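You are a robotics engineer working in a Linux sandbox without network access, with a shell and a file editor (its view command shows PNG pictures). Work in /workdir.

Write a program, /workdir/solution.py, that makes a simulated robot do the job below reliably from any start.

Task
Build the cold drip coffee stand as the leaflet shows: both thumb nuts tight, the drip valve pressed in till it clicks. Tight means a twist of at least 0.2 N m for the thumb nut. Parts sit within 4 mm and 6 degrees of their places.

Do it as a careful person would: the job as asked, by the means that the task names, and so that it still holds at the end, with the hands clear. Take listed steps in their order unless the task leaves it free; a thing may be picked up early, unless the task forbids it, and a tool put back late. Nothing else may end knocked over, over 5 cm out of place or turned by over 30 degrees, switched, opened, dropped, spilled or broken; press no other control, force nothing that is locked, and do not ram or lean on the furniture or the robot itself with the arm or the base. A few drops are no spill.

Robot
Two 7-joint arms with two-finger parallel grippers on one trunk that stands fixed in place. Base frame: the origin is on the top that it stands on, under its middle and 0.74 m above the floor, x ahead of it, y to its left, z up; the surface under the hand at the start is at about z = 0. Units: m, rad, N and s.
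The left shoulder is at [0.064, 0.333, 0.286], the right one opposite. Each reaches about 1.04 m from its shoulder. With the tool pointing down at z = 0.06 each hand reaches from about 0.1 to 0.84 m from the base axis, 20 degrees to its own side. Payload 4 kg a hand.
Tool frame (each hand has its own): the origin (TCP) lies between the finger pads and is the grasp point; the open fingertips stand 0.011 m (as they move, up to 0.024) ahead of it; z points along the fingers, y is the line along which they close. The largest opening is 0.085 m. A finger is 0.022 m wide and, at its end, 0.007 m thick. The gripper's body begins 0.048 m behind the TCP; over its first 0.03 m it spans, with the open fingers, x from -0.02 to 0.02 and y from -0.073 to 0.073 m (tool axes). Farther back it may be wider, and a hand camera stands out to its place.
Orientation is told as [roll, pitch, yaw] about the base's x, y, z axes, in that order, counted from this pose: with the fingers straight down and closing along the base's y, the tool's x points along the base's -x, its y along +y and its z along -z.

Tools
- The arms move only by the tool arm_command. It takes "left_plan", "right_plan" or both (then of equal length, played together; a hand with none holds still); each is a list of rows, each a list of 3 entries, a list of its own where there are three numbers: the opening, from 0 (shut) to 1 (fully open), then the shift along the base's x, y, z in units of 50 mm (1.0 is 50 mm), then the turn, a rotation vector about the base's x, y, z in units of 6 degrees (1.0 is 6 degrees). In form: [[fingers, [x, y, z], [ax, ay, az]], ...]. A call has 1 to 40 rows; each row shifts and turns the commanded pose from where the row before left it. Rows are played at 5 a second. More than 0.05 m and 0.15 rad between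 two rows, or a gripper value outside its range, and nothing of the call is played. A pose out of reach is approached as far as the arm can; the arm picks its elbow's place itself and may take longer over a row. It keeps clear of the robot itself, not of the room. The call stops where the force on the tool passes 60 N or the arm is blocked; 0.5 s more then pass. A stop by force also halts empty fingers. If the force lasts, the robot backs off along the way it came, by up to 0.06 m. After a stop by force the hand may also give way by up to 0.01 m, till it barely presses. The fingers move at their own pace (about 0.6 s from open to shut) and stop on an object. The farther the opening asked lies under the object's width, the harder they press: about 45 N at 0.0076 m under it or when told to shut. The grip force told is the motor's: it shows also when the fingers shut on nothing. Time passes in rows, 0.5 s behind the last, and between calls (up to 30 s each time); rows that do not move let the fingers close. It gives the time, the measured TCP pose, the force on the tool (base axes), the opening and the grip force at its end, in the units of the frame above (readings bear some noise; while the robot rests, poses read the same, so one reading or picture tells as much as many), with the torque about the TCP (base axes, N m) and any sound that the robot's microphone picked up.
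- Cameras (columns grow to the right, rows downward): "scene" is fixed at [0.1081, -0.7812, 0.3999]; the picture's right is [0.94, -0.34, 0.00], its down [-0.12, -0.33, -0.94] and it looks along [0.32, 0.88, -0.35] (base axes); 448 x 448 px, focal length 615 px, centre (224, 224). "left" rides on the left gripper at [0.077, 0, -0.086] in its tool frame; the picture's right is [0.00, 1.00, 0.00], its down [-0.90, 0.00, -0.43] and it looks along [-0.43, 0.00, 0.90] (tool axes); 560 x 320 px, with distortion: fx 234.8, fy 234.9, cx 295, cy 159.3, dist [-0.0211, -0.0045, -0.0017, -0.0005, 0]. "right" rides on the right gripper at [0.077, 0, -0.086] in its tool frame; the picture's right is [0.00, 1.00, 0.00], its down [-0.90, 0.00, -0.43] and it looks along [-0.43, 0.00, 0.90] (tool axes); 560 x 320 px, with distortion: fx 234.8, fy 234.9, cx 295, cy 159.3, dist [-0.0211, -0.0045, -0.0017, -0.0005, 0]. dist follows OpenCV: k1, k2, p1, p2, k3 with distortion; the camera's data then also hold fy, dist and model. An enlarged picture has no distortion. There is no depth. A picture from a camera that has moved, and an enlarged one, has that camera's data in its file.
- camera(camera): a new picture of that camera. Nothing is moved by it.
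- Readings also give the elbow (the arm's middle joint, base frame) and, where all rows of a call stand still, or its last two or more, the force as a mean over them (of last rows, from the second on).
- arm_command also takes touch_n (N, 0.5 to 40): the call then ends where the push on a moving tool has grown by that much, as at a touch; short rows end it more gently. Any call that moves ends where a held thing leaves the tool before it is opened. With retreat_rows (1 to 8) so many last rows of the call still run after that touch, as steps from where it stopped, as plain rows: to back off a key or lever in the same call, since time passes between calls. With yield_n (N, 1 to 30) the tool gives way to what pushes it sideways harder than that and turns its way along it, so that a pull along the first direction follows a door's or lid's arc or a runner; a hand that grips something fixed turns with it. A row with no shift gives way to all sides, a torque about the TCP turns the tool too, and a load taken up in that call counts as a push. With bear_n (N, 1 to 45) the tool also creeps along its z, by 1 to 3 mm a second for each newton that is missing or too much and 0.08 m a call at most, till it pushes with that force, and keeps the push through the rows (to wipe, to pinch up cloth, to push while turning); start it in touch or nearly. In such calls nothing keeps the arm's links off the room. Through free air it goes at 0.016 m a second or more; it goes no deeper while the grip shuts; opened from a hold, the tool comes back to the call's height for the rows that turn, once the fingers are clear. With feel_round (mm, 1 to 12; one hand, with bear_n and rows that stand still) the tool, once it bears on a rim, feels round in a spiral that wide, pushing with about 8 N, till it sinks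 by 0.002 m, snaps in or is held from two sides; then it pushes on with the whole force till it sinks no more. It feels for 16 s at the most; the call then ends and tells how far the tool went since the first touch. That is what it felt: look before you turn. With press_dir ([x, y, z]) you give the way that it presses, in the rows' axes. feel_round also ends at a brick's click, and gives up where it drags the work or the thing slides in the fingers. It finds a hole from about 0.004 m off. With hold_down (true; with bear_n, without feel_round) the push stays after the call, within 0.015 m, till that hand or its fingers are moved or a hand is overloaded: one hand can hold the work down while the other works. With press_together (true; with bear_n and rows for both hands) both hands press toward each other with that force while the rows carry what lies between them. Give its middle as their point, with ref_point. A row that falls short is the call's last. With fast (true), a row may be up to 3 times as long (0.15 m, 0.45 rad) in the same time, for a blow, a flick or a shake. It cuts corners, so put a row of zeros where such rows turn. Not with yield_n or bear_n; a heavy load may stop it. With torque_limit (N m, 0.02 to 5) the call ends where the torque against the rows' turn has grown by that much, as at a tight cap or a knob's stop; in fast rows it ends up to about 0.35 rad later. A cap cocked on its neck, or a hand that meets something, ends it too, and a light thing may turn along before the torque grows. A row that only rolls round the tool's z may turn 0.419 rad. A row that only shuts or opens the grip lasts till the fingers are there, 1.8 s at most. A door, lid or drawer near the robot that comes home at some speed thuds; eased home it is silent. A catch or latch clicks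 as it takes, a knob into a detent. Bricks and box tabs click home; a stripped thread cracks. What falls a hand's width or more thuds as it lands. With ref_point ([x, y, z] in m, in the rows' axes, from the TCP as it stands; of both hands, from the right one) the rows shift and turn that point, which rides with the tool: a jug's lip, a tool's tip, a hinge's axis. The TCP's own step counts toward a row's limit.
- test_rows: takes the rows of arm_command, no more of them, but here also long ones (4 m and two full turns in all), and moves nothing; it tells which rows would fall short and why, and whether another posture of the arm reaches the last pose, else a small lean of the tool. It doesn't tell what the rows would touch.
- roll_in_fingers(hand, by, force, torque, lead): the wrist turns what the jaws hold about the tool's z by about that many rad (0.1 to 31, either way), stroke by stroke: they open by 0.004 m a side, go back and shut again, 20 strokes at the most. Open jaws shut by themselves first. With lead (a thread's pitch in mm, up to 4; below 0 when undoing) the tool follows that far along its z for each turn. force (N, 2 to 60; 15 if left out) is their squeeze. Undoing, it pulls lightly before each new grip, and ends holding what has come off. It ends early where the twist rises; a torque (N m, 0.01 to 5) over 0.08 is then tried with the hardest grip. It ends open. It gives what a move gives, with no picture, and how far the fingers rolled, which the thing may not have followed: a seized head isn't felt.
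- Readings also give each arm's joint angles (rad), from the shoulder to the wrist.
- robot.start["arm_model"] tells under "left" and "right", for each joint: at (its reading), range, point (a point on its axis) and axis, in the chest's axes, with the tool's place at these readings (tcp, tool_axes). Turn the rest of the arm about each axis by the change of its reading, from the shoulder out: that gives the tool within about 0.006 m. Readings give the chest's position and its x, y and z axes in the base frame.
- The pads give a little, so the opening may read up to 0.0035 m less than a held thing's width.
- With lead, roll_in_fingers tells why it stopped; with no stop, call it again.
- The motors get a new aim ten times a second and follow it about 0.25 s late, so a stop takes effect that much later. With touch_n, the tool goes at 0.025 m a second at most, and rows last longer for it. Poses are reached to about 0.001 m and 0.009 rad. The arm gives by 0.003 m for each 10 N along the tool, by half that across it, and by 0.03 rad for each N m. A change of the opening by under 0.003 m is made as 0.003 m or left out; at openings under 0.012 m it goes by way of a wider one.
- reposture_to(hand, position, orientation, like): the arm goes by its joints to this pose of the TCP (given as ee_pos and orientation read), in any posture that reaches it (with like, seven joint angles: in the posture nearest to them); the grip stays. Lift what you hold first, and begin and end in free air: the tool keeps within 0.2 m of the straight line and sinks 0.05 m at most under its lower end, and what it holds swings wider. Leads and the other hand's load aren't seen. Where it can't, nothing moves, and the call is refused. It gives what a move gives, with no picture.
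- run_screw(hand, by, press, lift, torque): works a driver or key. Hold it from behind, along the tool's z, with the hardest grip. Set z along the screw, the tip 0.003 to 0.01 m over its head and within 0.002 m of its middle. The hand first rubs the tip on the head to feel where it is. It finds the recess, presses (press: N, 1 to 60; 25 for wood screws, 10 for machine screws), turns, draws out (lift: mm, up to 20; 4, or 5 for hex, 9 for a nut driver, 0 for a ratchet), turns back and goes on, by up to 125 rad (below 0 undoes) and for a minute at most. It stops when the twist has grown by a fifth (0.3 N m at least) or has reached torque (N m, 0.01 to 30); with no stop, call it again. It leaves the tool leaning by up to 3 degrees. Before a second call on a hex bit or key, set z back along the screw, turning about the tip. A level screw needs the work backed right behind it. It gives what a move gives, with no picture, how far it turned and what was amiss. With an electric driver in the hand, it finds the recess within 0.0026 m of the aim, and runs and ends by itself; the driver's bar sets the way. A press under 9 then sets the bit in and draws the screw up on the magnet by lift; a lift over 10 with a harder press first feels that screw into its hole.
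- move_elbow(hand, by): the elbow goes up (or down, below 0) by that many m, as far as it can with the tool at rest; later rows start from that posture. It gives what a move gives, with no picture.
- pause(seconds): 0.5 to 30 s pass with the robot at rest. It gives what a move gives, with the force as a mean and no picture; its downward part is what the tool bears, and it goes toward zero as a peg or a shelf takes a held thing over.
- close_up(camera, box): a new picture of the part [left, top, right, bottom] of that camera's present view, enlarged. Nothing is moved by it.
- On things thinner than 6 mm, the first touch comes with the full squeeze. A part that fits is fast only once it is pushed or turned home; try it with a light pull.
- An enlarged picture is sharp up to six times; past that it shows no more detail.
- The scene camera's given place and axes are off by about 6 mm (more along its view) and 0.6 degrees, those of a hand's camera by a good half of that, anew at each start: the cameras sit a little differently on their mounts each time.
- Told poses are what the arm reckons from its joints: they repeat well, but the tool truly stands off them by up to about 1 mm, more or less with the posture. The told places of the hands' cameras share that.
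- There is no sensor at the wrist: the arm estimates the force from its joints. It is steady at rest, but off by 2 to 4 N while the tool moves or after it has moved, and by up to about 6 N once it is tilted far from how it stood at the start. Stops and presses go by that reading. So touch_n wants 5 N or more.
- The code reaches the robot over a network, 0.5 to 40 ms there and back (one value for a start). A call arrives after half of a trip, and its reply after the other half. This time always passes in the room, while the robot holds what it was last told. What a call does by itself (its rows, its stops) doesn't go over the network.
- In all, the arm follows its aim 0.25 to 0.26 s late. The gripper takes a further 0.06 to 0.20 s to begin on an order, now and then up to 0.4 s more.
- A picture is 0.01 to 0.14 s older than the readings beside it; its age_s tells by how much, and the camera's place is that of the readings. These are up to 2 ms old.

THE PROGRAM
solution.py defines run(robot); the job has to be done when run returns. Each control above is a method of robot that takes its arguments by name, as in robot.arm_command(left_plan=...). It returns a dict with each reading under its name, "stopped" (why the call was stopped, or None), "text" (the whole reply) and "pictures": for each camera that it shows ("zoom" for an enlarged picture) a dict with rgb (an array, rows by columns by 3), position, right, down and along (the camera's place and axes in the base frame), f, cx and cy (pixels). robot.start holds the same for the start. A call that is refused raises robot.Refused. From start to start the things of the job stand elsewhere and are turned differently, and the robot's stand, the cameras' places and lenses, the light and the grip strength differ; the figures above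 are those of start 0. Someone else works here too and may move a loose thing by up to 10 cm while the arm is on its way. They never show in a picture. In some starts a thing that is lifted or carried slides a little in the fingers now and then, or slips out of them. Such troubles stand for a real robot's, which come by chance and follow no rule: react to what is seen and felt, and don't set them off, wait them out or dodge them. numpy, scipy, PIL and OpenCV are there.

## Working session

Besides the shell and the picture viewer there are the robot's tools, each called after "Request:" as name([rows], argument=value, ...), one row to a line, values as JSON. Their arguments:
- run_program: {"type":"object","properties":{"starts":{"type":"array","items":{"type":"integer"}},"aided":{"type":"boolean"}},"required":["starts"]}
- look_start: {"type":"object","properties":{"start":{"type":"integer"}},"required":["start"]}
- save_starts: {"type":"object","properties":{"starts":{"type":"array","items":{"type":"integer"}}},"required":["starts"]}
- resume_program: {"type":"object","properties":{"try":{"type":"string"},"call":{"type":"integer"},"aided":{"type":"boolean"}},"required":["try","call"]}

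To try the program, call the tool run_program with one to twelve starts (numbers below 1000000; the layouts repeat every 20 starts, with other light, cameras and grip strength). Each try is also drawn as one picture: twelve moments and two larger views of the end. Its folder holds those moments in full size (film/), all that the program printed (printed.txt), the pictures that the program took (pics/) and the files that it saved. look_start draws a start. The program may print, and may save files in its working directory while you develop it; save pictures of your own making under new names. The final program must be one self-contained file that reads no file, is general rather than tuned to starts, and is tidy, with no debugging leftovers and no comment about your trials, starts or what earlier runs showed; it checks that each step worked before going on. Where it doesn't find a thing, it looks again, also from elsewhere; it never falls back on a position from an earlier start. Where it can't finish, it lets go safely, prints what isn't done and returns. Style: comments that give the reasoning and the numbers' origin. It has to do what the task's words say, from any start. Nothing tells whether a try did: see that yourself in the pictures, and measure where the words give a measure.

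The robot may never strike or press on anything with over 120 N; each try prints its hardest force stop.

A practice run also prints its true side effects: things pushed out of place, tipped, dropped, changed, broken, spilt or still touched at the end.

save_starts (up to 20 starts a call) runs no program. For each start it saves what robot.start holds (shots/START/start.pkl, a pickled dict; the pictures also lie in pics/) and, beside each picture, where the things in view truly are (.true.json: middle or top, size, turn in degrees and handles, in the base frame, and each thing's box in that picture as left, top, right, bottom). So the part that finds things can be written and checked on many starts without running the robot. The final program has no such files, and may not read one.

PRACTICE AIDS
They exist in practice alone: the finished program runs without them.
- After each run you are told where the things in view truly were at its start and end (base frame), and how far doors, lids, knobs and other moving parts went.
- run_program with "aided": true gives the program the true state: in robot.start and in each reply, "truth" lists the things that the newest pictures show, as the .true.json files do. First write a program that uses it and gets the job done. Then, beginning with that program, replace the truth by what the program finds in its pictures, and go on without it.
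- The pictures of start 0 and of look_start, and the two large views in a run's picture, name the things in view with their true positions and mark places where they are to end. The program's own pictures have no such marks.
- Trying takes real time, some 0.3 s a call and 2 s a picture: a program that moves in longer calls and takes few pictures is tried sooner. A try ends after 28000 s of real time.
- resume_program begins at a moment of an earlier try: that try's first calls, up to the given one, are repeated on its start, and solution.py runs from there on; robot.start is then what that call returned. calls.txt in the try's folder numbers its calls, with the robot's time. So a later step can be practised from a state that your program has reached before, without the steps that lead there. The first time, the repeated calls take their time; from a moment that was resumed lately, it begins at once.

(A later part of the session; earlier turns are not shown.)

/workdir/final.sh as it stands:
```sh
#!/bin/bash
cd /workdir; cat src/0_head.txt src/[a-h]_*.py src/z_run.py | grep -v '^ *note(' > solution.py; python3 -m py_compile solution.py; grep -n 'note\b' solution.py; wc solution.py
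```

```bash
cd /workdir && cat src/h_job.py src/z_run.py
```

```text
# ----------------------------------------------------------------------------
# Picking up and setting down
# ----------------------------------------------------------------------------

TOUCH = 7.0         # N: well over the 2 to 4 N by which the force reading wanders
CREEP = 0.0075      # m/s: a stop comes 0.25 s late, that is 2 mm or 6 N at this speed
# The hand is not quite where it is told, nor quite so turned.
ARM_ERROR = np.diag([0.8 * MM, 0.8 * MM, 0.4 * MM, 0.1 * DEG, 0.1 * DEG, 0.3 * DEG])


def level(moved, pivot):
    """What of a motion lies in the table's plane."""
    return motion(np.r_[(apply(moved, pivot) - pivot)[:2], 0, 0, 0, yaw_of(moved)], pivot)


class Handler(Planner):
    move = None         # the move that is under way

    def locate(self, arm, things, usual, utmost, view=None, pivot=None):
        """How the things stand off their believed pose in a close picture."""
        view = view or arm.camera.look(np.vstack([t.skin() for t in things]), 12 * MM)
        pivot = things[0].middle() if pivot is None else pivot
        found = track([view], things, self.screens(*things), usual, utmost, pivot)
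        note("locate", things[0].kind.name, found, view, things, self.screens(*things), arm, pivot)
        return found

    @staticmethod
    def lower(arm, by, speed=0.025):
        """Goes straight down; tells whether something was touched on the way."""
        before = arm.aim
        reply = arm.line(shifted(arm.aim, -UP * by), speed=speed, touch_n=TOUCH, still=1)
        if reply["stopped"]:
            arm.aim = shifted(before, UP * (arm.pose[2, 3] - before[2, 3]))
        note("lower", by / MM, bool(reply["stopped"]), (arm.pose[:3, 3] - before[:3, 3]) / MM, arm.force)
        return bool(reply["stopped"])

    def descend(self, arm, height, speed=0.025):
        """Lowers the tool to this height, or until it bears. Tells if it does.

        The force is only estimated, so a touch counts when a second try gets no further.
        """
        for _ in range(4):
            before = arm.pose[2, 3]
            if not self.lower(arm, before - height, speed):
                return False
            if before - arm.pose[2, 3] < 1.2 * MM:
                break
            speed = CREEP
        return True

    def sink(self, arm, height, speed=0.025):
        """As descend, for the held part's underside."""
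        return self.descend(arm, height + arm.pose[2, 3] - arm.load.pose[2, 3], speed)

    @staticmethod
    def lift(arm, height):
        reply = arm.line(shifted(arm.aim, UP * max(0, height - arm.aim[2, 3])), speed=0.1, still=1)
        if reply["stopped"]:
            raise Trouble(f"the {arm.name} arm was stopped as it rose: {reply['stopped']}")

    def in_hand(self, arm, view=None):
        """Corrects the held part's pose by a close picture.

        It may have slid down, as far as the pads reach on it, and swung between them. One picture
        hardly tells how far off a thing is, so each fit starts from the hold as it was taken,
        and only a clear change counts as a new hold.
        """
        part, none, y = arm.load, np.zeros(3), arm.pose[:3, 1]
        part.pose = arm.pose @ inverse(arm.hold.grip)
        overlap = part.skin()[:, 2].max() - apply(arm.pose, Outline(arm.width).fingers)[:, 2].min()
        # In mm and degrees: up, ahead, aside; swung, and canted as it stood before the pads shut.
        ways = np.array([np.r_[way * MM, none] for way in (UP, np.cross(y, UP), y)]
                        + [np.r_[none, axis * DEG] for axis in (y, np.cross(y, part.pose[:3, 2]))])
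        slide = np.clip(overlap / MM, 5, 28)
        for utmost in ((slide, 0.6, 0.4, 8, 0.25), (slide, 9, 0.4, 15, 0.25)):
            found = self.locate(arm, [part], ways * np.c_[[0.6, 0.5, 0.4, 0.25, 0.25]], ways * np.c_[list(utmost)],
                                view, apply(arm.pose, (0, 0, 0.012)))
            if found.bears_out(part):
                change = np.linalg.norm(apply(found.moved, part.skin()) - part.skin(), axis=1).max()
                part.pose = found.moved @ part.pose
                if change > 2.5 * MM:
                    note("SLID", part.kind.name, change / MM)
                    arm.hold = dataclasses.replace(arm.hold, grip=inverse(part.pose) @ arm.pose)
                return
            view = None
        arm.lose_load()

    def sight(self, arm, part, usual, utmost):
        """Corrects a resting part's pose, and tells by how much. More than 5 mm calls for a new plan.

        Where other things hide it wholly from the hand's place, it is left to the fingers to feel.
        """
        found = self.locate(arm, [part], part.ways(usual), part.ways(utmost))
        shift = np.linalg.norm(apply(found.moved, part.middle()) - part.middle())
        if found.points and (shift > 5 * MM or not found.bears_out(part)):
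            raise Trouble(f"the {part.kind.name} is not where it was")
        part.pose = found.moved @ part.pose
        return found.moved

    def reach(self, move):
        """Brings the hand, by sight, to its hold on the part."""
        arm, part, stance = move.arm, move.part, move.pick
        self.move = move
        self.park(arm.other)
        self.travel(arm, stance.above, move.hold.opening)
        arm.settle(self.sight(arm, part, 1.5 * MM, 10 * MM) @ stance.above)
        if self.descend(arm, stance.pose[2, 3]):
            if arm.pose[2, 3] > stance.pose[2, 3] + 2.5 * MM:
                raise Trouble(f"the fingers met something on their way to the {part.kind.name}")
            self.lift(arm, arm.aim[2, 3] + 2 * MM)      # off what the part rests on
        if move.hold.width:
            self.sight(arm, part, 0.7 * MM, 5 * MM)

    def push(self, move):
        """Pushes slowly, so that a round part does not roll away, and looks where it has ended."""
        arm, part, shove = move.arm, move.part, (move.put.pose - move.pick.pose)[:3, 3]
        self.reach(move)
        before = part.middle()
        arm.line(shifted(arm.aim, shove), speed=0.015, touch_n=TOUCH, still=1)
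        arm.line(shifted(arm.aim, -4 * MM * unit(shove)))
        part.pose = move.goal
        self.withdraw()
        self.review(part)
        if np.linalg.norm(part.middle() - before) < 8 * MM:
            self.stuck.append(unit(shove))

    def pick(self, move):
        arm, hold, part = move.arm, move.hold, move.part
        self.reach(move)
        arm.grip(0.0)
        note("grip", arm.width / MM, arm.force)
        if abs(arm.width - hold.width) > 4 * MM:
            arm.grip(hold.opening)
            raise Trouble(f"the fingers did not shut on the {part.kind.name}")
        # The pads have drawn it to their middle, and square to them.
        y, (_, across, axis) = arm.pose[:3, 1], part.pose[:3, :3].T
        normal = unit(y - (y @ axis) * axis if part.kind.round else across * (y @ across))
        part.pose = motion(np.r_[0, 0, 0, np.cross(normal, y)], arm.pose[:3, 3]) @ part.pose
        part.pose = shifted(part.pose, y * (y @ (arm.pose[:3, 3] - part.pose[:3, 3])))
        arm.load, arm.hold = part, dataclasses.replace(hold, grip=inverse(part.pose) @ arm.pose)
        self.lift(arm, move.pick.above[2, 3])
        self.in_hand(arm)

    def carry(self, move):
        """Takes the part to above its goal; the hand gives way by as much as the part has slid."""
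        arm, self.move = move.arm, move
        self.park(arm.other)
        hangs = apply(inverse(arm.hold.grip) - inverse(move.hold.grip), arm.load.kind.skin) @ move.put.above[2, :3]
        self.travel(arm, shifted(move.put.above, -UP * min(0, hangs.min())))

    @staticmethod
    def bringing(arm, goal, height):
        """The tool's pose at which the held part is over the goal, as it is to rest there, but this high."""
        part = arm.load
        spin = yaw_of(inverse(goal) @ part.pose)
        if not part.kind.round:
            spin = np.pi * np.round(spin / np.pi)
        return shifted(goal, UP * (height - goal[2, 3])) @ frame(rot=rot_z(spin)) @ inverse(part.pose) @ arm.pose

    def let_go(self, move, goal):
        """Takes the push off, opens the hand and rises from the part."""
        arm = move.arm
        arm.load, move.part.pose = None, goal
        arm.line(shifted(arm.aim, UP * (arm.pose[2, 3] - arm.aim[2, 3])))
        arm.grip(move.hold.release)
        self.lift(arm, move.put.above[2, 3])

    def set_down(self, move):
        arm, part, goal = move.arm, move.part, move.goal
        self.carry(move)
        self.in_hand(arm)
        arm.settle(self.bringing(arm, goal, part.pose[2, 3]))
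        if not self.sink(arm, goal[2, 3] + 4 * MM):
            self.sink(arm, goal[2, 3] - 12 * MM, CREEP)
        self.in_hand(arm)
        # The fingertips, or one end of a long part, may be the first to touch the table.
        if np.vstack([part.skin(), apply(arm.pose, Outline(arm.width).fingers)])[:, 2].min() > 5 * MM:
            raise Trouble(f"the {part.kind.name} does not come to rest on the table")
        self.let_go(move, shifted(goal, -UP * apply(goal, part.kind.skin)[:, 2].min()))

    def withdraw(self):
        """After a trouble: takes the hand straight up, out of what it is at."""
        if not self.move:
            return
        arm, hold = self.move.arm, self.move.hold
        stance = min(self.move.pick, self.move.put, key=lambda s: np.linalg.norm((s.pose - arm.pose)[:2, 3]))
        if not arm.load and arm.opening == 0 and hold.width:
            arm.grip(0.0)
            if arm.width > hold.width / 2:
                stance = self.shed(self.move)
            arm.grip(hold.opening if stance is self.move.pick else hold.release)
        self.lift(arm, stance.above[2, 3])
        self.move = None

    def shed(self, move):
        """Sets down a part that has slipped and still hangs in the fingers, who knows how."""
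        arm, part, stance = move.arm, move.part, move.pick
        if np.linalg.norm((stance.pose - arm.pose)[:2, 3]) > 0.02:
            arm.load, arm.hold = part, dataclasses.replace(move.hold, width=arm.width, final=False)
            part.pose = arm.pose @ inverse(arm.hold.grip)
            aside = self.plan_aside(part)
            if not aside:
                raise Trouble(f"there is no room to set the {part.kind.name} down")
            # It hangs lower than it was held, by half its height at the most.
            part.pose = shifted(part.pose, -UP * part.kind.height / 2)
            self.lift(arm, arm.aim[2, 3] + part.kind.height / 2)
            self.travel(arm, shifted(aside.put.above, UP * part.kind.height / 2))
            arm.load, part.pose, stance = None, NOWHERE, aside.put
        self.descend(arm, stance.pose[2, 3])
        return stance


# ----------------------------------------------------------------------------
# Building the stand
# ----------------------------------------------------------------------------

ATTEMPTS = 8
PITCH = 1.25        # mm: the rods are M8
FIRM = 42.0         # N: more than any push fit needs, and under the 60 N at which the arm stops
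# Where a part is tried, in mm from where the pictures have its place: ahead of the camera, which
# they tell least well, and aside. It has 1 to 2 mm of play.
TRIES = [(0, 0), (0, 0), (1.5, 0), (-1.5, 0), (0, 1.2), (0, -1.2), (3, 0), (-3, 0)]


class Builder(Handler):
    doubt = False       # whether the stand has just been sought, for not showing from the hand's place

    def step_aside(self, arm, points):
        """Moves a little, if need be, so that the held part does not hide these points from the camera."""
        outline = Outline(arm.width, apply(inverse(arm.pose), arm.load.skin()))
        side = arm.pose[:3, 1]
        ahead = np.cross(side, UP)
        points = np.vstack([points + UP * 2 * MM, points + 5 * MM * ahead])
        options = []
        for x, y, z in itertools.product((0, 0.03, 0.06), (0, 0.055, -0.055), (0, 0.03)):
            shift = x * ahead + y * side + z * UP
            T = shifted(arm.aim, shift)
            if arm.slack(T) > 0.03 and arm.gap(T, outline, self.solids(arm.load)) > 12 * MM:
                hiding = Thing(arm.load.kind, shifted(arm.load.pose, shift)).solids()
                shown = arm.camera.foresee(T).shows(points, hiding).mean()
                options.append((shown - 2 * np.linalg.norm(shift), tuple(shift)))
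        shift = np.array(max(options, default=(0, (0, 0, 0)))[1])
        if shift.any():
            arm.line(shifted(arm.aim, shift), still=1)

    def find_stand(self, arm, step):
        """Checks that the stand is where it was, and corrects its pose by what shows of it."""
        tips = apply(self.base.pose, [(x * MM, 0, z * MM) for x in RODS for z in (LOWER, ROD_TOP)])
        points = np.vstack([tips, apply(self.goal(step), step.rims)])
        view, middle = arm.camera.look(points, 15 * MM), points.mean(0)
        found = self.locate(arm, self.stand(), ARM_ERROR, on_table(3 * MM, 1 * DEG), view, middle)
        self.doubt = not (found.bears_out(self.base) or self.doubt)
        if self.doubt:
            self.deck = self.top() + 12 * MM
            raise Trouble("the stand does not show where it was")
        if found.bears_out(self.base):
            self.move_stand(level(found.moved, middle))

    def find_mouth(self, arm, step, with_load=False):
        """Looks closely at where the part is to go in, and corrects that by it."""
        rims, host = apply(self.goal(step), step.rims), self.host(step)
        points = [rims + UP * 5 * MM, rims - UP * 22 * MM] + [arm.load.skin()] * with_load
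        view, middle = arm.camera.look(np.vstack(points), 12 * MM), rims.mean(0)
        if with_load:
            self.in_hand(arm, view)
        # With the mouth hidden, too little shows to tell a large shift from a likeness of other edges.
        shown = view.shows(rims + UP * 2 * MM, self.screens(host)).mean() > 0.25
        found = self.locate(arm, [host], ARM_ERROR, on_table((3 if shown else 0.5) * MM), view, middle)
        if found.bears_out(host) and found.points >= 25:
            for thing in self.stand() if host is self.base else [host]:
                thing.pose = level(found.moved, middle) @ thing.pose

    def insert(self, arm, step):
        """Brings the held part down through the mouth. Where it bears too early, it is raised and tried again."""
        part, side = arm.load, arm.pose[:3, 1]
        # It may have slid by a few mm that do not show. On the mouth's rim it would be much higher.
        slack, jams = min(0.6 * (step.mouth - step.bears), 6 * MM), 0
        for ahead, aside in TRIES:
            self.find_mouth(arm, step, with_load=True)
            goal = shifted(self.goal(step), (ahead * np.cross(UP, side) + aside * side) * MM)
            arm.settle(self.bringing(arm, goal, step.mouth + 4 * MM))
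            note("shot", arm.camera.look(apply(self.goal(step), step.rims), 20 * MM), arm, self)
            inside = step.mouth - 6 * MM
            deep = inside > step.bears + 10 * MM
            if not (deep and (self.sink(arm, inside, CREEP) or self.sink(arm, step.bears + 4 * MM))):
                self.sink(arm, step.bears - 6 * MM, CREEP)
            if abs(part.pose[2, 3] - step.bears) > 2 * MM:
                self.in_hand(arm)
            note("seat", (part.pose[2, 3] - step.bears) / MM, (part.pose[:2, 3] - goal[:2, 3]) / MM)
            if -3 * MM < part.pose[2, 3] - step.bears < slack:
                return
            note("RETRY", part.kind.name, (part.pose[2, 3] - step.bears) / MM)
            # If it sticks well past the mouth, it is cocked or the hand is in the way; no shift mends that.
            jams += part.pose[2, 3] < step.mouth - 12 * MM
            self.lift(arm, arm.pose[2, 3] + step.mouth + 15 * MM - part.pose[2, 3])
            if jams == 2:
                break
        arm.hold = dataclasses.replace(arm.hold, final=False)       # it is to be set down and taken anew
        raise Trouble(f"the {part.kind.name} does not go into its place")

    def put(self, move, step):
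        arm, part = move.arm, move.part
        self.carry(move)
        self.in_hand(arm)
        self.find_stand(arm, step)
        height = max(part.pose[2, 3], self.top() + 0.02)
        self.lift(arm, arm.pose[2, 3] + height - part.pose[2, 3])
        if step.kind is not JUG:        # the recess is too far down to be seen better from aside
            self.step_aside(arm, apply(self.goal(step), step.rims))
            self.find_mouth(arm, step)
        arm.settle(self.bringing(arm, self.goal(step), height))
        if height > step.mouth + 40 * MM and self.sink(arm, step.mouth + 20 * MM):
            raise Trouble(f"the {part.kind.name} met something on its way down")
        try:
            self.insert(arm, step)
        except Slip:
            # Once through the mouth, it can only come to rest in its place.
            if (arm.pose @ inverse(arm.hold.grip))[2, 3] > step.mouth - 2 * MM:
                raise
            note("SLIPPED IN", part.kind.name)
        self.let_go(move, self.goal(step))

    def inspect(self, step, part):
        """Looks from two sides, with the hand empty, whether the part is in its place."""
        before, part.pose = part.pose, self.goal(step)
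        views, stand = self.look_round(part, *self.stand()), self.stand()
        found = track(views, stand, self.screens(*stand), ARM_ERROR, on_table(8 * MM, 3 * DEG), part.middle())
        note("inspect", "stand", found, views, stand, self.screens(*stand), None, part.middle())
        if found.bears_out(self.base):
            moved = level(found.moved, part.middle())
            self.move_stand(moved)
            part.pose = moved @ part.pose
            shifts = np.eye(6)[:3]
            found = track(views, [part], self.screens(part), shifts * MM, shifts * 8 * MM, part.middle())
            note("inspect", part.kind.name, found, views, [part], self.screens(part), None, part.middle())
            if found.bears_out(part):
                part.pose = found.moved @ part.pose
                return
        part.pose = before
        raise Trouble(f"the {part.kind.name} does not show in its place")

    def place(self, step):
        """Gets a part to its place, by as many moves as that takes, and returns it."""
        for _ in range(ATTEMPTS):
            for part in self.loose:
                goal = self.goal(step)
                if (part.kind is step.kind and part not in [arm.load for arm in self.arms] and is_upright(part.pose)
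                        and np.linalg.norm((part.pose - goal)[:3, 3]) < 3.5 * MM):
                    part.pose = shifted(goal, (part.pose - goal)[:3, 3] * [1, 1, 0])
                    self.loose.remove(part)
                    self.fitted.append(part)
                    return part
            move = self.next_move(step)
            note("STEP", move.part.kind.name, move.final, move.arm.name, np.round(np.arctan2(move.hold.grip[0, 2], -move.hold.grip[2, 2]) / DEG), move.merit)
            if not move.hold.width:
                self.push(move)
                continue
            if not move.arm.load:
                self.pick(move)
            if not move.final:
                self.set_down(move)
                continue
            try:
                self.put(move, step)
            except Slip as slip:
                print(f"Looking whether it has fallen into its place, since {slip}.")
                self.withdraw()
            self.move = None
            self.inspect(step, move.part)
        raise Trouble(f"the {step.kind.name} does not stay in its place")

    def tighten(self, step, nut):
        """Runs the nut down its rod, and tightens it."""
        move = self.plan_work(nut, HOLDS[NUT][:1])
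        arm, along = move.arm, np.array([[0, 0, 1.0, 0, 0, 0]])

        def roll(by, torque):
            # The light squeeze slips at about 0.2 N m, so the nut cannot be overrun; the torque
            # is then reached slowly, with the hardest grip.
            reply = arm.read(self.robot.roll_in_fingers(hand=arm.name, by=by, force=15, torque=torque,
                                                        lead=PITCH * np.sign(by)))
            arm.aim, arm.opening = arm.pose, arm.width
            note("screw", by, torque, reply["stopped"], reply["fingers rolled"], reply["strokes"], arm.pose[:3, 3] / MM, arm.width / MM)
            return "torque" in str(reply["stopped"])

        self.reach(move)
        for _ in range(ATTEMPTS):
            arm.grip(move.hold.release)
            arm.settle(move.hold.tool(nut.pose, yaw_of(arm.pose @ inverse(move.hold.grip)) - yaw_of(nut.pose)))
            tight = roll(min(16, 4 + 2 * np.pi * abs(nut.pose[2, 3] - step.place[2, 3]) / (PITCH * MM)), 0.3)
            found = self.locate(arm, [nut], np.vstack([on_table(0.3 * MM), along * 3 * MM]),
                                np.vstack([on_table(1 * MM), along * 7 * MM]))
            if not found.bears_out(nut):
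                raise Trouble("the thumb nut does not show on its rod")
            nut.pose = found.moved @ nut.pose
            note("nut", (nut.pose[2, 3] - step.place[2, 3]) / MM)
            if tight and nut.pose[2, 3] < step.place[2, 3] + 1.5 * MM:
                # The twist is read to about 0.1 N m, hence twice the 0.2 N m that count as tight.
                roll(0.5, 0.4)
                self.withdraw()
                return
            if tight:
                note("BINDS")
                roll(-6.5, 0.4)     # it binds above the shelf: back by a turn, and anew
        raise Trouble("the thumb nut does not come tight")

    def clicked(self):
        return any(word in sound for arm in self.arms for sound in arm.sounds for word in ("snap", "click"))

    def press(self, valve):
        """Pushes the valve down with shut fingers till it clicks. The arm gives, so that 2 mm add some 6 N."""
        if self.clicked():
            return
        move = self.plan_work(valve, PRESSES)
        arm = move.arm
        self.reach(move)
        start, rest = arm.aim, arm.force
        for depth in np.arange(4, 36, 2) * MM:
            reply = arm.line(shifted(start, -UP * depth), speed=CREEP, still=2)
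            note("press", depth / MM, (arm.pose[:3, 3] - start[:3, 3]) / MM, arm.force - rest, arm.sounds)
            if self.clicked() or reply["stopped"] or np.linalg.norm(arm.force - rest) > FIRM:
                break
        self.withdraw()
        if not self.clicked():
            raise Trouble("the drip valve does not click")

    def persist(self, work, *args):
        """Does the work. After a trouble it takes the hand away, looks the table over and begins anew."""
        for attempt in range(ATTEMPTS):
            try:
                if attempt:
                    suspect = self.move and self.move.part
                    self.withdraw()
                    if self.leaflet:
                        self.review(suspect)
                return work(*args)
            except (Trouble, self.robot.Refused) as trouble:
                note("trouble", trouble)
                if attempt + 1 == ATTEMPTS:
                    raise
                if self.move and not isinstance(trouble, Slip):
                    self.snags[self.move.arm, self.move.hold] += 1
                print(f"Looking again, since {trouble}.")

    def do(self, step):
        self.snags.clear()
        self.stuck.clear()
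        for arm in self.arms:
            arm.sounds.clear()
        part = self.persist(self.place, step)
        if step.kind is NUT:
            self.persist(self.tighten, step, part)
        if step.kind is VALVE:
            self.persist(self.press, part)

    def leave(self):
        """Sets down what is still held, and takes both hands out of the way."""
        with contextlib.suppress(Trouble):
            self.withdraw()
        for arm in self.arms:
            with contextlib.suppress(Trouble):
                move = arm.load and self.plan_aside(arm.load)
                if move:
                    self.set_down(move)
        for arm in self.arms:
            with contextlib.suppress(Trouble):
                self.park(arm)


def run(robot):
    builder, to_do = Builder(robot), list(STEPS)
    try:
        builder.persist(builder.survey)
        while to_do:
            builder.do(to_do[0])
            del to_do[0]
        print("The stand is built: both thumb nuts are tight and the drip valve has clicked in.")
    except (Trouble, robot.Refused) as trouble:
        print(f"Stopped, since {trouble}. Not done: {', '.join(step.kind.name for step in to_do)}.")
    with contextlib.suppress(robot.Refused):
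        builder.leave()
```

```bash
cd /workdir && ./final.sh && cat src/dev.py src/dev_chaos.py && cat tmp/off.py && ls runs/038_start6 | head -30 && tail -30 runs/038_start6/notes.txt | cut -c1-220
```

```text
  2309  14806 115360 solution.py

# ---- development only
import pickle, time, traceback, sys, os, glob
np.set_printoptions(precision=2, suppress=True, linewidth=200)
PROBE=None; LOG=[]; TL=[]; TRUTH={}; _n=[0]; CALLS=[0]
KINDS={k.name:k for k in (BASE,LEAFLET,BLOCK,*KIT)}
def _draw(view,things,screens,name):
    k=2
    im=cv2.resize(np.clip(view.rgb[...,::-1],0,255).astype(np.uint8),None,fx=k,fy=k,interpolation=cv2.INTER_CUBIC)
    m=Match(view,things,screens,0.6*MM)
    for p,c in zip(view.project(m.points),m.clear):
        cv2.circle(im,tuple(np.round(((p+0.5)*k-0.5)*16).astype(int)),20,(0,int(255*min(1,c*1.5)),int(255*(1-c))),-1,cv2.LINE_AA,4)
    cv2.imwrite(name,im,[cv2.IMWRITE_JPEG_QUALITY,88])
def _ps(ss): return [(s.pose,s.half,s.radius,s.bore) for s in ss]
def _pack(v): return dict(rgb=v.rgb.astype(np.uint8),f=v.f,cx=v.centre[0],cy=v.centre[1],pose=v.pose,robot=_ps(v.robot))
_f=[]
def say(*a):
    if not _f: _f.append(open('notes.txt','w'))
    print(*a,file=_f[0],flush=True)
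def both(*a): say(*a); print(*a)
def note(tag,*a):
    if tag in ('locate','inspect','recover'):
        name,f,views,things,screens=a[:5]; views=views if isinstance(views,list) else [views]
        P=things[0].pose if len(a)<7 or a[6] is None else frame(a[6]); Q=f.moved@P; d=(Q[:3,3]-P[:3,3])/MM; w=turn_between(P,Q)/DEG
        tool=None; arm=a[5] if len(a)>5 else None
        if arm:
            tool=arm.pose; h=np.arctan2(tool[1,1],tool[0,1])-np.pi/2; R=rot_z(h); d=d@R; w=w@R
        say(f'  #{_n[0]+1} {"held" if arm and arm.load is things[0] else tag} {name}{"+"*(len(things)>1)}: sup {f.support:.2f} n {f.points} shift {d} turn {w}',f'views {len(views)}'*(tag!='locate'))
        for view in views[:2]:
            _n[0]+=1
            _draw(view,[Thing(t.kind,f.moved@t.pose) for t in things],screens,f'v{_n[0]:03d}.jpg')
            LOG.append(dict(n=_n[0],tag=tag,view=_pack(view),things=[(t.kind.name,t.pose.copy()) for t in things],screens=_ps(screens),moved=f.moved,tool=tool,truth=dict(TRUTH)))
    elif tag=='edge':
        both('edge %.3f'%a[0]); pickle.dump([_pack(v) for v in a[1]],open('edge.pkl','wb'))
    elif tag=='shot':
        _n[0]+=1; view,arm,b=a; th=b.stand()+[arm.load]*bool(arm.load)
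        _draw(view,th,[],f'v{_n[0]:03d}.jpg')
        LOG.append(dict(n=_n[0],tag=tag,view=_pack(view),things=[(t.kind.name,t.pose.copy()) for t in th],tool=arm.pose,truth=dict(TRUTH)))
    elif tag=='short' and 'changed by as much' in str(a[1]): pass
    elif tag=='STATE':
        b,k=a; T=lambda t:(t.kind.name,t.pose)
        pickle.dump(dict(base=T(b.base),leaflet=T(b.leaflet),loose=[T(t) for t in b.loose],fitted=[T(t) for t in b.fitted],holders=_ps(b.holders),table=_ps([b.table]),edge=b.edge,block=b.block.pose,
            arms=[(x.aim,x.opening,x.camera.error,x.camera.mount,x.camera.picture) for x in b.arms],calls=CALLS[0]),open(f'state{k}.pkl','wb'))
        say(f'== state {k} at call {CALLS[0]}')
    else: (both if tag[:4].isupper() and tag!='STEP' else say)((f'[{CALLS[0]}] ' if tag in ('STEP','trouble') else '  ')+tag,*[f'{x:.2f}' if isinstance(x,(float,np.floating)) else x for x in a])
class Counting:
    def __init__(s,r): s.r=r; s.Refused=r.Refused; s.start=r.start
    def __getattr__(s,n):
        def f(**k):
            CALLS[0]+=1; x=getattr(s.r,n)(**k)
            for key in x:
                if 'sound' in key or 'heard' in key or 'microphone' in key: say('   SOUND',key,x[key])
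            if x.get('truth'): TRUTH['last']=x['truth']; TL.append((CALLS[0],x.get('clock'),x['truth']))
            for ln in x['text'].split('\n'):
                if not ln.startswith(('left_','right_','chest ','clock','stops so far','hardest press','left joints','right joints','picture','truth')) and n!='close_up' and 'changed by as much' not in ln and ln.strip(): say('   TEXT',n,ln[:300]) if not ln.startswith(('fingers rolled','strokes')) else 0
            return x
        return f
def run(robot):
    robot=Counting(robot); first=0
    cfg=eval(open('/workdir/tmp/resume.txt').read() or 'None')
    if robot.start['clock']>0:
        folder,first=cfg
        st=pickle.load(open(f'/workdir/runs/{folder}/state{first}.pkl','rb')); CALLS[0]=st['calls']
        robot.start=dict(robot.start); robot.start['pictures']={h:a[4] for h,a in zip(HANDS,st['arms'])}
    b=Builder(robot)
    try:
        if robot.start['clock']>0:
            T=lambda t:Thing(KINDS[t[0]],t[1])
            b.base,b.leaflet,b.loose,b.fitted=T(st['base']),T(st['leaflet']),[T(t) for t in st['loose']],[T(t) for t in st['fitted']]
            b.holders=[Solid(*s) for s in st['holders']]; b.table=Solid(*st['table'][0]); b.place_wall(st['edge']); b.deck=DECK
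            if 'block' in st: b.block=Thing(BLOCK,st['block'])
            else:
                keep=b.loose; b.loose=[T(t) for t in pickle.load(open(f'/workdir/runs/{folder}/state0.pkl','rb'))['loose']]; b.find_holders([]); b.loose=keep
            for x,a in zip(b.arms,st['arms']): x.aim,x.opening,x.camera.error,x.camera.mount=a[:4]
        else:
            b.persist(b.survey)
            say('cal',[(a.camera.error[:3,3]/MM,turn_between(np.eye(4),a.camera.error)/MM) for a in b.arms],b.base.pose[:2,3]/MM,yaw_of(b.base.pose)/DEG)
        if PROBE: PROBE(b,robot)
        for k in range(first,len(STEPS)) if not PROBE else []:
            note('STATE',b,k)
            b.do(STEPS[k]); print(k,end=' ')
    except Exception as e:
        say(traceback.format_exc()); print('ENDED',repr(e))
    try: b.leave()
    except Exception as e: say(traceback.format_exc()); print('LEAVE',repr(e))
    pickle.dump(LOG,open('log.pkl','wb')); pickle.dump(TL,open('truths.pkl','wb'))

def _truth(part):
    names={'shelf':'stand shelf','jug':'coffee jug','filter':'steel filter'}
    t=[x for x in TRUTH.get('last') or [] if x['name']==names.get(part.kind.name,part.kind.name)]
    return sorted([((np.array(x['centre'])/MM).round().tolist(),x['tilt']) for x in t],key=lambda x:np.linalg.norm(part.middle()/MM-x[0]))[:1]
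CHAOS={'rows':None}
_play=Arm.play
def _chaos_play(arm,poses,opening=None,still=0,**options):
    poses=list(poses); callers=[sys._getframe(i).f_code.co_name for i in (1,2,3)]
    if arm.load and CHAOS['rows'] is not None and ('pick' in callers or 'carry' in callers):
        CHAOS['rows']-=len(poses)
        if CHAOS['rows']<0:
            k=max(1,len(poses)+CHAOS['rows']); CHAOS['rows']=None
            _play(arm,poses[:k],opening)
            part,arm.load=arm.load,None; both('DROP',part.kind.name,'from',(part.middle()/MM).round().tolist())
            _play(arm,poses[k:k+3],arm.width+6*MM,still=1); arm.load=part; arm.opening=0; arm.lose_load()
    return _play(arm,poses,opening,still,**options)
Arm.play=_chaos_play
_recover=Bench.recover
def _told(b,views,thing,known):
    ok=_recover(b,views,thing,known)
    both('  found' if ok else '  not found',thing.kind.name,*([(thing.middle()/MM).round().tolist(),round(lean_of(thing.pose)/DEG)] if ok else []),'true',_truth(thing))
    return ok
Bench.recover=_told
def _chaos(b,robot):
    rng=np.random.default_rng(int(abs(robot.start['left_ee_pos'][0]*1e4+robot.start['right_ee_pos'][1]*1e7+robot.start['pictures']['left']['rgb'].sum())))
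    K,pi=[(CUP_LID,0),(TANK_LID,0),(NUT,0),(FILTER,0),(SHORT,1),(CUP,0)][rng.integers(6)]; part=[t for t in b.loose if t.kind is K][0]
    def rim():
        for _ in range(40*RIM):
            x,y=(rng.uniform(-0.045,0.05),rng.uniform(-0.42,0.6)) if rng.random()<0.75 else (b.edge-rng.uniform(0.05,0.09),rng.uniform(-0.42,0.62))
            goal=standing(x,y,0,rng.uniform(0,6.3))@K.postures[pi]
            if gap_between(apply(goal,K.skin),b.solids(part)+b.room+[a.foot() for a in b.arms])<0.015: continue
            move=b.plan([part],[goal],False,0.3)
            if move:
                both('RIM',K.name,round(x,2),round(y,2),move.arm.name); b.pick(move); b.set_down(move); b.move=None; part.pose=NOWHERE; return
    b.persist(rim); b.persist(b.review,part if part.pose is NOWHERE else None)
    for k,step in enumerate(STEPS):
        note('STATE',b,k); CHAOS['rows']=int(rng.integers(2,30)) if rng.random()<RATE else None
        b.do(step); print(k,end=' ')
PROBE=_chaos; RATE=0.2; RIM=1
import os,sys
sys.path.insert(0,'/workdir')
exec(open('/workdir/dv.py').read().replace("for n in ('a_geometry','b_parts','c_vision')","for n in [os.path.basename(f)[:-3] for f in sorted(glob.glob('/workdir/src/[a-h]_*.py'))]"))
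def note(*a): pass
class R0: start=_st
def load_state(run,k):
    st=pickle.load(open(glob.glob(f'/workdir/runs/{run}*/state{k}.pkl')[0],'rb')); b=Builder(R0)
    T=lambda t:Thing(KK[t[0]],t[1])
    b.base,b.leaflet,b.loose,b.fitted=T(st['base']),T(st['leaflet']),[T(t) for t in st['loose']],[T(t) for t in st['fitted']]
    b.holders=[Solid(*s) for s in st['holders']]; b.table=Solid(*st['table'][0]); b.place_wall(st.get('edge',0.8)); b.deck=DECK; b.block=Thing(BLOCK,st['block']) if 'block' in st else None
    for x,a in zip(b.arms,st['arms']):
        x.aim,x.opening,x.camera.error,x.camera.mount=a[:4]; x.pose=x.aim; x.width=x.opening; x.angles=x.chain.angles(x.pose); x.elbow=x.chain.forward(x.angles)[1]
    return b
def run_views(run,first,last,b=None):
    """wide views of a run's pictures between two calls, with calibrated poses"""
    import json
    d=glob.glob(f'/workdir/runs/{run}*')[0]; out=[]
    for fn in sorted(glob.glob(d+'/pics/*_zoom.json')):
        n=int(os.path.basename(fn).split('_')[0])
        if first<=n<=last:
            p=json.load(open(fn)); p['rgb']=cv2.imread(fn[:-4]+'png')[...,::-1]; out.append((n,p))
    return out
calls.txt
edge.pkl
film
film.png
log.pkl
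notes.txt
pics
printed.txt
solution.py
state0.pkl
state1.pkl
state2.pkl
state3.pkl
state4.pkl
state5.pkl
state6.pkl
state7.pkl
state8.pkl
state9.pkl
truths.pkl
v001.jpg
v002.jpg
v003.jpg
v004.jpg
v005.jpg
v006.jpg
v007.jpg
v008.jpg
v009.jpg
v010.jpg
              ~~~~~^^^^^^^^^
  File "solution.py", line 2438, in _chaos
    b.do(step); print(k,end=' ')
    ~~~~^^^^^^
  File "solution.py", line 2296, in do
    part = self.persist(self.place, step)
  File "solution.py", line 2282, in persist
    return work(*args)
  File "solution.py", line 2199, in place
    move = self.next_move(step)
  File "solution.py", line 1836, in next_move
    move, hands_free = self.lead(step), not any(arm.load for arm in self.arms)
                       ~~~~~~~~~^^^^^^
  File "solution.py", line 1818, in lead
    return move or next(filter(None, (self.plan_righting(t) for t in parts if t not in ready)), None)
                   ~~~~^^^^^^^^^^^^^^^^^^^^^^^^^^^^^^^^^^^^^^^^^^^^^^^^^^^^^^^^^^^^^^^^^^^^^^^^^^^^^^
  File "solution.py", line 1818, in <genexpr>
    return move or next(filter(None, (self.plan_righting(t) for t in parts if t not in ready)), None)
                                      ~~~~~~~~~~~~~~~~~~^^^
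  File "solution.py", line 1760, in plan_righting
    move = planner([part], spots, False)
  File "solution.py", line 1743, in plan_toward
    spots = self.free_spots(part, part.kind.postures[0 if final else 1])
                                  ~~~~~~~~~~~~~~~~~~^^^^^^^^^^^^^^^^^^^
IndexError: list index out of range

  posture right [-0.2   0.31 -0.82  1.27  0.23  1.66  0.59] [0.27 0.82] [49.96 41.65 -8.  ]
   TEXT move_elbow right hand out of reach, approached as far as the arm can: row 1
     elbow [-0.42  0.28 -0.48  1.26  0.12  1.64  0.7 ] [24.06 22.45 -1.9 ] [0.1 0.  0.1]
     repost [-0.73  0.26 -0.03  1.25  0.01  1.63  0.81] [-2.74 -2.45  0.2 ] [-0.4 -0.2 -0. ]
```

```bash
cd /workdir && for s in 6 13 4; do echo "=== $s"; grep -nE "DROP|RIM|found|trouble|hint|STEP|SLID|== state" runs/038_start$s/notes.txt | tail -32 | cut -c1-200; done
```

```text
=== 6
238:== state 3 at call 229
239:[229] STEP shelf True left 0.00 0.45
274:== state 4 at call 269
275:[269] STEP grounds cup True left 0.00 1.00
305:== state 5 at call 303
306:[303] STEP filter False left 25.00 1.00
327:[327] STEP filter True right 0.00 1.00
342:[341] trouble the filter is not where it was
382:  hint filter 0.60 [300.36  76.79  22.5 ] 0.00 0.00
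384:  found filter [300.0, 76.0, 22.0] 0 true [([300.0, 76.0, 23.0], 0)]
385:[377] STEP filter True left 0.00 1.00
426:== state 6 at call 420
427:[420] STEP cup lid True left 15.00 1.00
458:== state 7 at call 456
459:[456] STEP short sleeve True left 45.00 1.00
469:DROP short sleeve from [461.0, 277.0, 170.0]
476:[478] trouble the short sleeve does not show in its place
512:  hint short sleeve 0.74 [461.73 277.06  52.5 ] 0.00 0.00
514:  found short sleeve [462.0, 277.0, 53.0] 0 true [([462.0, 276.0, 53.0], 0)]
515:[510] STEP short sleeve True left 45.00 1.00
549:== state 8 at call 547
550:[547] STEP short sleeve True left 45.00 1.00
584:== state 9 at call 584
585:[584] STEP shelf True right 20.00 1.00
599:DROP shelf from [231.0, 198.0, 280.0]
610:[612] trouble the shelf does not show in its place
646:  hint shelf 0.44 [263.83 161.63  17.  ] 0.00 11.19
648:  found shelf [262.0, 160.0, 16.0] 11 true [([262.0, 160.0, 17.0], 153)]
649:[644] STEP shelf False left 0.00 1.00
664:[657] trouble the shelf is not where it was
696:  hint shelf 0.46 [263.6  161.25  17.  ] 0.00 26.58
698:  found shelf [261.0, 160.0, 17.0] 27 true [([262.0, 160.0, 17.0], 153)]
=== 13
138:== state 0 at call 121
139:[121] STEP long sleeve True left 45.00 1.00
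149:DROP long sleeve from [491.0, 357.0, 155.0]
159:[145] trouble the long sleeve does not show in its place
203:  hint long sleeve 0.74 [404.7 401.1   9.5] 90.00 90.00
205:  found long sleeve [404.0, 400.0, 10.0] 90 true [([404.0, 400.0, 9.0], 90)]
206:[177] STEP long sleeve True left 45.00 1.00
242:== state 1 at call 217
243:[217] STEP long sleeve False left -60.00 0.62
267:[243] STEP long sleeve True right 45.00 1.00
307:== state 2 at call 287
308:[287] STEP jug True right -50.00 0.87
339:== state 3 at call 322
340:[322] STEP shelf True right 0.00 0.45
352:DROP shelf from [202.0, 241.0, 194.0]
362:[347] trouble the shelf does not show in its place
404:  hint shelf 0.61 [194.54 222.27   5.  ] 0.00 14.29
406:  found shelf [194.0, 223.0, 11.0] 14 true [([230.0, 340.0, 17.0], 0)]
407:[380] STEP shelf False right 0.00 0.99
426:[403] STEP shelf True right 0.00 0.68
462:== state 4 at call 443
463:[443] STEP grounds cup True left 0.00 1.00
499:== state 5 at call 484
500:[484] STEP filter True right 0.00 1.00
539:== state 6 at call 527
540:[527] STEP cup lid True left 0.00 1.00
556:DROP cup lid from [329.0, 77.0, 298.0]
564:== state 7 at call 555
565:[555] STEP short sleeve True left 45.00 1.00
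597:== state 8 at call 591
598:[591] STEP short sleeve True left 45.00 1.00
635:== state 9 at call 631
=== 4
1367:  not found shelf true [([254.0, -141.0, 27.0], 0)]
1389:  hint shelf 0.76 [ 254.22 -140.71   26.4 ] 0.00 False
1399:  hint shelf 0.22 [ 50.07 665.03   5.  ] 0.00 False
1407:  hint shelf 0.16 [ -88.73 -171.55    5.  ] 0.00 False
1409:  not found shelf true [([254.0, -141.0, 27.0], 0)]
1410:[1338] trouble the shelf is nowhere to be seen
1443:  hint shelf 0.72 [ 254.25 -140.62   26.4 ] 0.00 False
1452:  hint shelf 0.34 [ 58.94 665.29   5.  ] 0.00 False
1458:  hint shelf 0.32 [100.07 663.05  17.  ] 0.00 False
1460:  not found shelf true [([254.0, -141.0, 27.0], 0)]
1487:  hint shelf 0.75 [ 254.28 -140.6    26.4 ] 0.00 False
1497:  hint shelf 0.22 [ 57.91 664.8    5.  ] 0.00 False
1503:  hint shelf 0.21 [ 98.82 664.89   5.  ] 0.00 False
1505:  not found shelf true [([254.0, -141.0, 27.0], 0)]
1530:  hint shelf 0.75 [ 254.34 -140.57   26.4 ] 0.00 False
1540:  hint shelf 0.21 [ 55.56 665.13   5.  ] 0.00 False
1546:  hint shelf 0.16 [ -80.28 -347.28   17.  ] 0.00 False
1548:  not found shelf true [([254.0, -141.0, 27.0], 0)]
1549:[1466] trouble the shelf is nowhere to be seen
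1576:  hint shelf 0.71 [ 254.14 -140.76   26.4 ] 0.00 False
1586:  hint shelf 0.33 [ 98.6  665.65   5.  ] 0.00 False
1592:  hint shelf 0.33 [ 51.36 665.59   5.  ] 0.00 False
1594:  not found shelf true [([254.0, -141.0, 27.0], 0)]
1625:  hint shelf 0.75 [ 254.22 -140.8    26.4 ] 0.00 False
1635:  hint shelf 0.22 [ 52.04 664.86   5.  ] 0.00 False
1641:  hint shelf 0.22 [ 98.51 665.23   5.  ] 0.00 False
1643:  not found shelf true [([254.0, -141.0, 27.0], 0)]
1668:  hint shelf 0.75 [ 254.29 -140.7    26.4 ] 0.00 False
1677:  hint shelf 0.21 [ 49.74 665.74   5.  ] 0.00 False
1685:  hint shelf 0.15 [ -87.67 -170.98    5.  ] 0.00 False
1687:  not found shelf true [([254.0, -141.0, 27.0], 0)]
1688:[1592] trouble the shelf is nowhere to be seen
```

View /workdir/runs/038_start6/film.png

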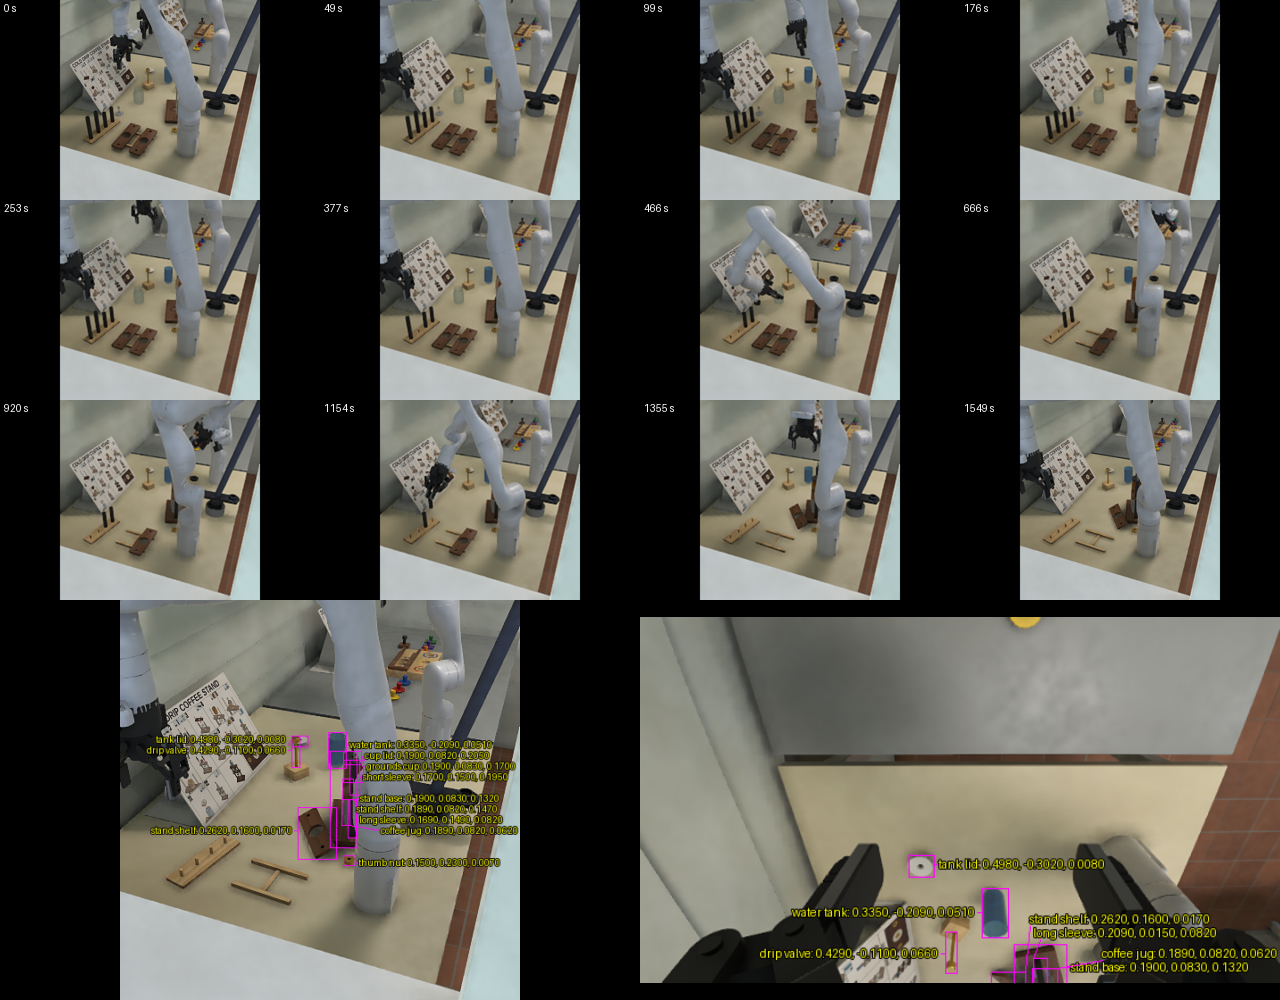

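```bash
cd /workdir && tail -n +635 runs/038_start13/notes.txt | grep -vE "posture|elbow|repost|TEXT" | cut -c1-200 | head -40; echo ====; grep -nE "DROP|RIM|found|trouble|hint|STEP|SLID|== state" runs/038_start4/notes.txt | head -90 | tail -72 | cut -c1-160
```

```text
== state 9 at call 631
Traceback (most recent call last):
  File "solution.py", line 2391, in run
    if PROBE: PROBE(b,robot)
              ~~~~~^^^^^^^^^
  File "solution.py", line 2438, in _chaos
    b.do(step); print(k,end=' ')
    ~~~~^^^^^^
  File "solution.py", line 2296, in do
    part = self.persist(self.place, step)
  File "solution.py", line 2282, in persist
    return work(*args)
  File "solution.py", line 2199, in place
    move = self.next_move(step)
  File "solution.py", line 1836, in next_move
    move, hands_free = self.lead(step), not any(arm.load for arm in self.arms)
                       ~~~~~~~~~^^^^^^
  File "solution.py", line 1818, in lead
    return move or next(filter(None, (self.plan_righting(t) for t in parts if t not in ready)), None)
                   ~~~~^^^^^^^^^^^^^^^^^^^^^^^^^^^^^^^^^^^^^^^^^^^^^^^^^^^^^^^^^^^^^^^^^^^^^^^^^^^^^^
  File "solution.py", line 1818, in <genexpr>
    return move or next(filter(None, (self.plan_righting(t) for t in parts if t not in ready)), None)
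                                      ~~~~~~~~~~~~~~~~~~^^^
  File "solution.py", line 1760, in plan_righting
    move = planner([part], spots, False)
  File "solution.py", line 1743, in plan_toward
IndexError: list index out of range

====
387:  hint shelf 0.24 [263.34  55.43  26.4 ] 0.00 False
397:  hint shelf 0.22 [ 51.73 664.85   5.  ] 0.00 False
399:  not found shelf true [([248.0, 103.0, 27.0], 0)]
430:  hint shelf 0.72 [248.1  103.52  26.4 ] 0.00 0.00
432:  found shelf [248.0, 103.0, 26.0] 0 true [([248.0, 103.0, 27.0], 0)]
433:[387] STEP shelf True right 0.00 0.67
469:== state 4 at call 426
470:[426] STEP grounds cup True right 0.00 1.00
507:== state 5 at call 468
508:[468] STEP filter True right 0.00 1.00
516:[476] trouble the filter is not where it was
554:  hint filter 0.60 [456.08 -14.23  22.5 ] 0.00 0.00
556:  found filter [456.0, -15.0, 22.0] 0 true [([456.0, -15.0, 23.0], 0)]
557:[511] STEP filter True right 0.00 1.00
591:== state 6 at call 550
592:[550] STEP cup lid True left 0.00 1.00
629:== state 7 at call 592
630:[592] STEP short sleeve True left 45.00 1.00
640:DROP short sleeve from [349.0, 193.0, 188.0]
649:[614] trouble the short sleeve does not show in its place
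686:  hint short sleeve 0.77 [397.03 148.83   9.5 ] 90.00 90.00
688:  found short sleeve [397.0, 149.0, 10.0] 90 true [([397.0, 148.0, 9.0], 90)]
689:[647] STEP short sleeve False left 60.00 1.00
714:[674] STEP short sleeve True right 45.00 1.00
756:== state 8 at call 717
757:[717] STEP short sleeve False right 60.00 1.00
780:[742] STEP short sleeve True left 45.00 1.00
821:== state 9 at call 784
822:[784] STEP shelf False left 20.00 1.00
836:[798] trouble the shelf has slipped in the fingers
869:  hint shelf 0.49 [113.99  -6.76  26.4 ] 0.00 False
879:  hint shelf 0.36 [ 27.53 663.35  17.  ] 0.00 False
885:  hint shelf 0.32 [ 99.28 665.42   5.  ] 0.00 False
887:  not found shelf true [([114.0, -7.0, 27.0], 0)]
917:  hint shelf 0.56 [113.97  -6.71  26.4 ] 0.00 0.00
919:  found shelf [116.0, -4.0, 17.0] 0 true [([114.0, -7.0, 27.0], 0)]
920:[877] STEP shelf False right 35.00 0.33
928:[886] trouble the shelf is not where it was
959:  hint shelf 0.49 [114.04  -6.69  26.4 ] 0.00 False
969:  hint shelf 0.33 [ 57.27 665.51   5.  ] 0.00 False
975:  hint shelf 0.28 [203.05 665.38   5.  ] 0.00 False
977:  not found shelf true [([114.0, -7.0, 27.0], 0)]
1004:  hint shelf 0.56 [114.01  -6.64  26.4 ] 0.00 False
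1010:  hint shelf 0.26 [164.65   9.78  26.4 ] 0.00 False
1020:  hint shelf 0.22 [ 58.58 665.05   5.  ] 0.00 False
1022:  not found shelf true [([114.0, -7.0, 27.0], 0)]
1046:  hint shelf 0.57 [113.89  -6.56  26.4 ] 0.00 False
1052:  hint shelf 0.26 [164.44  10.45  26.4 ] 0.00 False
1062:  hint shelf 0.21 [ 50.21 665.71   5.  ] 0.00 False
1064:  not found shelf true [([114.0, -7.0, 27.0], 0)]
1065:[1013] STEP shelf False right 35.00 0.34
1073:[1022] trouble the shelf is not where it was
1105:  hint shelf 0.49 [113.71  -6.79  26.4 ] 0.00 False
1115:  hint shelf 0.34 [ 27.49 665.48   5.  ] 0.00 False
1121:  hint shelf 0.32 [ 99.16 665.51   5.  ] 0.00 False
1123:  not found shelf true [([114.0, -7.0, 27.0], 0)]
1156:  hint shelf 0.54 [113.7   -6.75  26.4 ] 0.00 0.00
1158:  found shelf [116.0, -4.0, 17.0] 0 true [([114.0, -7.0, 27.0], 0)]
1159:[1100] STEP shelf False left 35.00 0.19
1174:[1114] trouble the shelf is not where it was
1205:  hint shelf 0.48 [114.01  -6.79  26.4 ] 0.00 False
1215:  hint shelf 0.33 [ 24.   663.73  17.  ] 0.00 False
1221:  hint shelf 0.32 [104.07 665.35   5.  ] 0.00 False
1223:  not found shelf true [([114.0, -7.0, 27.0], 0)]
1252:  hint shelf 0.54 [114.04  -6.65  26.4 ] 0.00 0.00
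1254:  found shelf [116.0, -4.0, 17.0] 0 true [([114.0, -7.0, 27.0], 0)]
1255:[1189] STEP shelf False left -35.00 0.18
1272:[1207] trouble the shelf has slipped in the fingers
1307:  hint shelf 0.72 [ 254.09 -140.81   26.4 ] 0.00 False
1317:  hint shelf 0.35 [ 23.2  665.37   5.  ] 0.00 False
1323:  hint shelf 0.30 [202.5  662.75  17.  ] 0.00 False
1325:  not found shelf true [([254.0, -141.0, 27.0], 0)]
```

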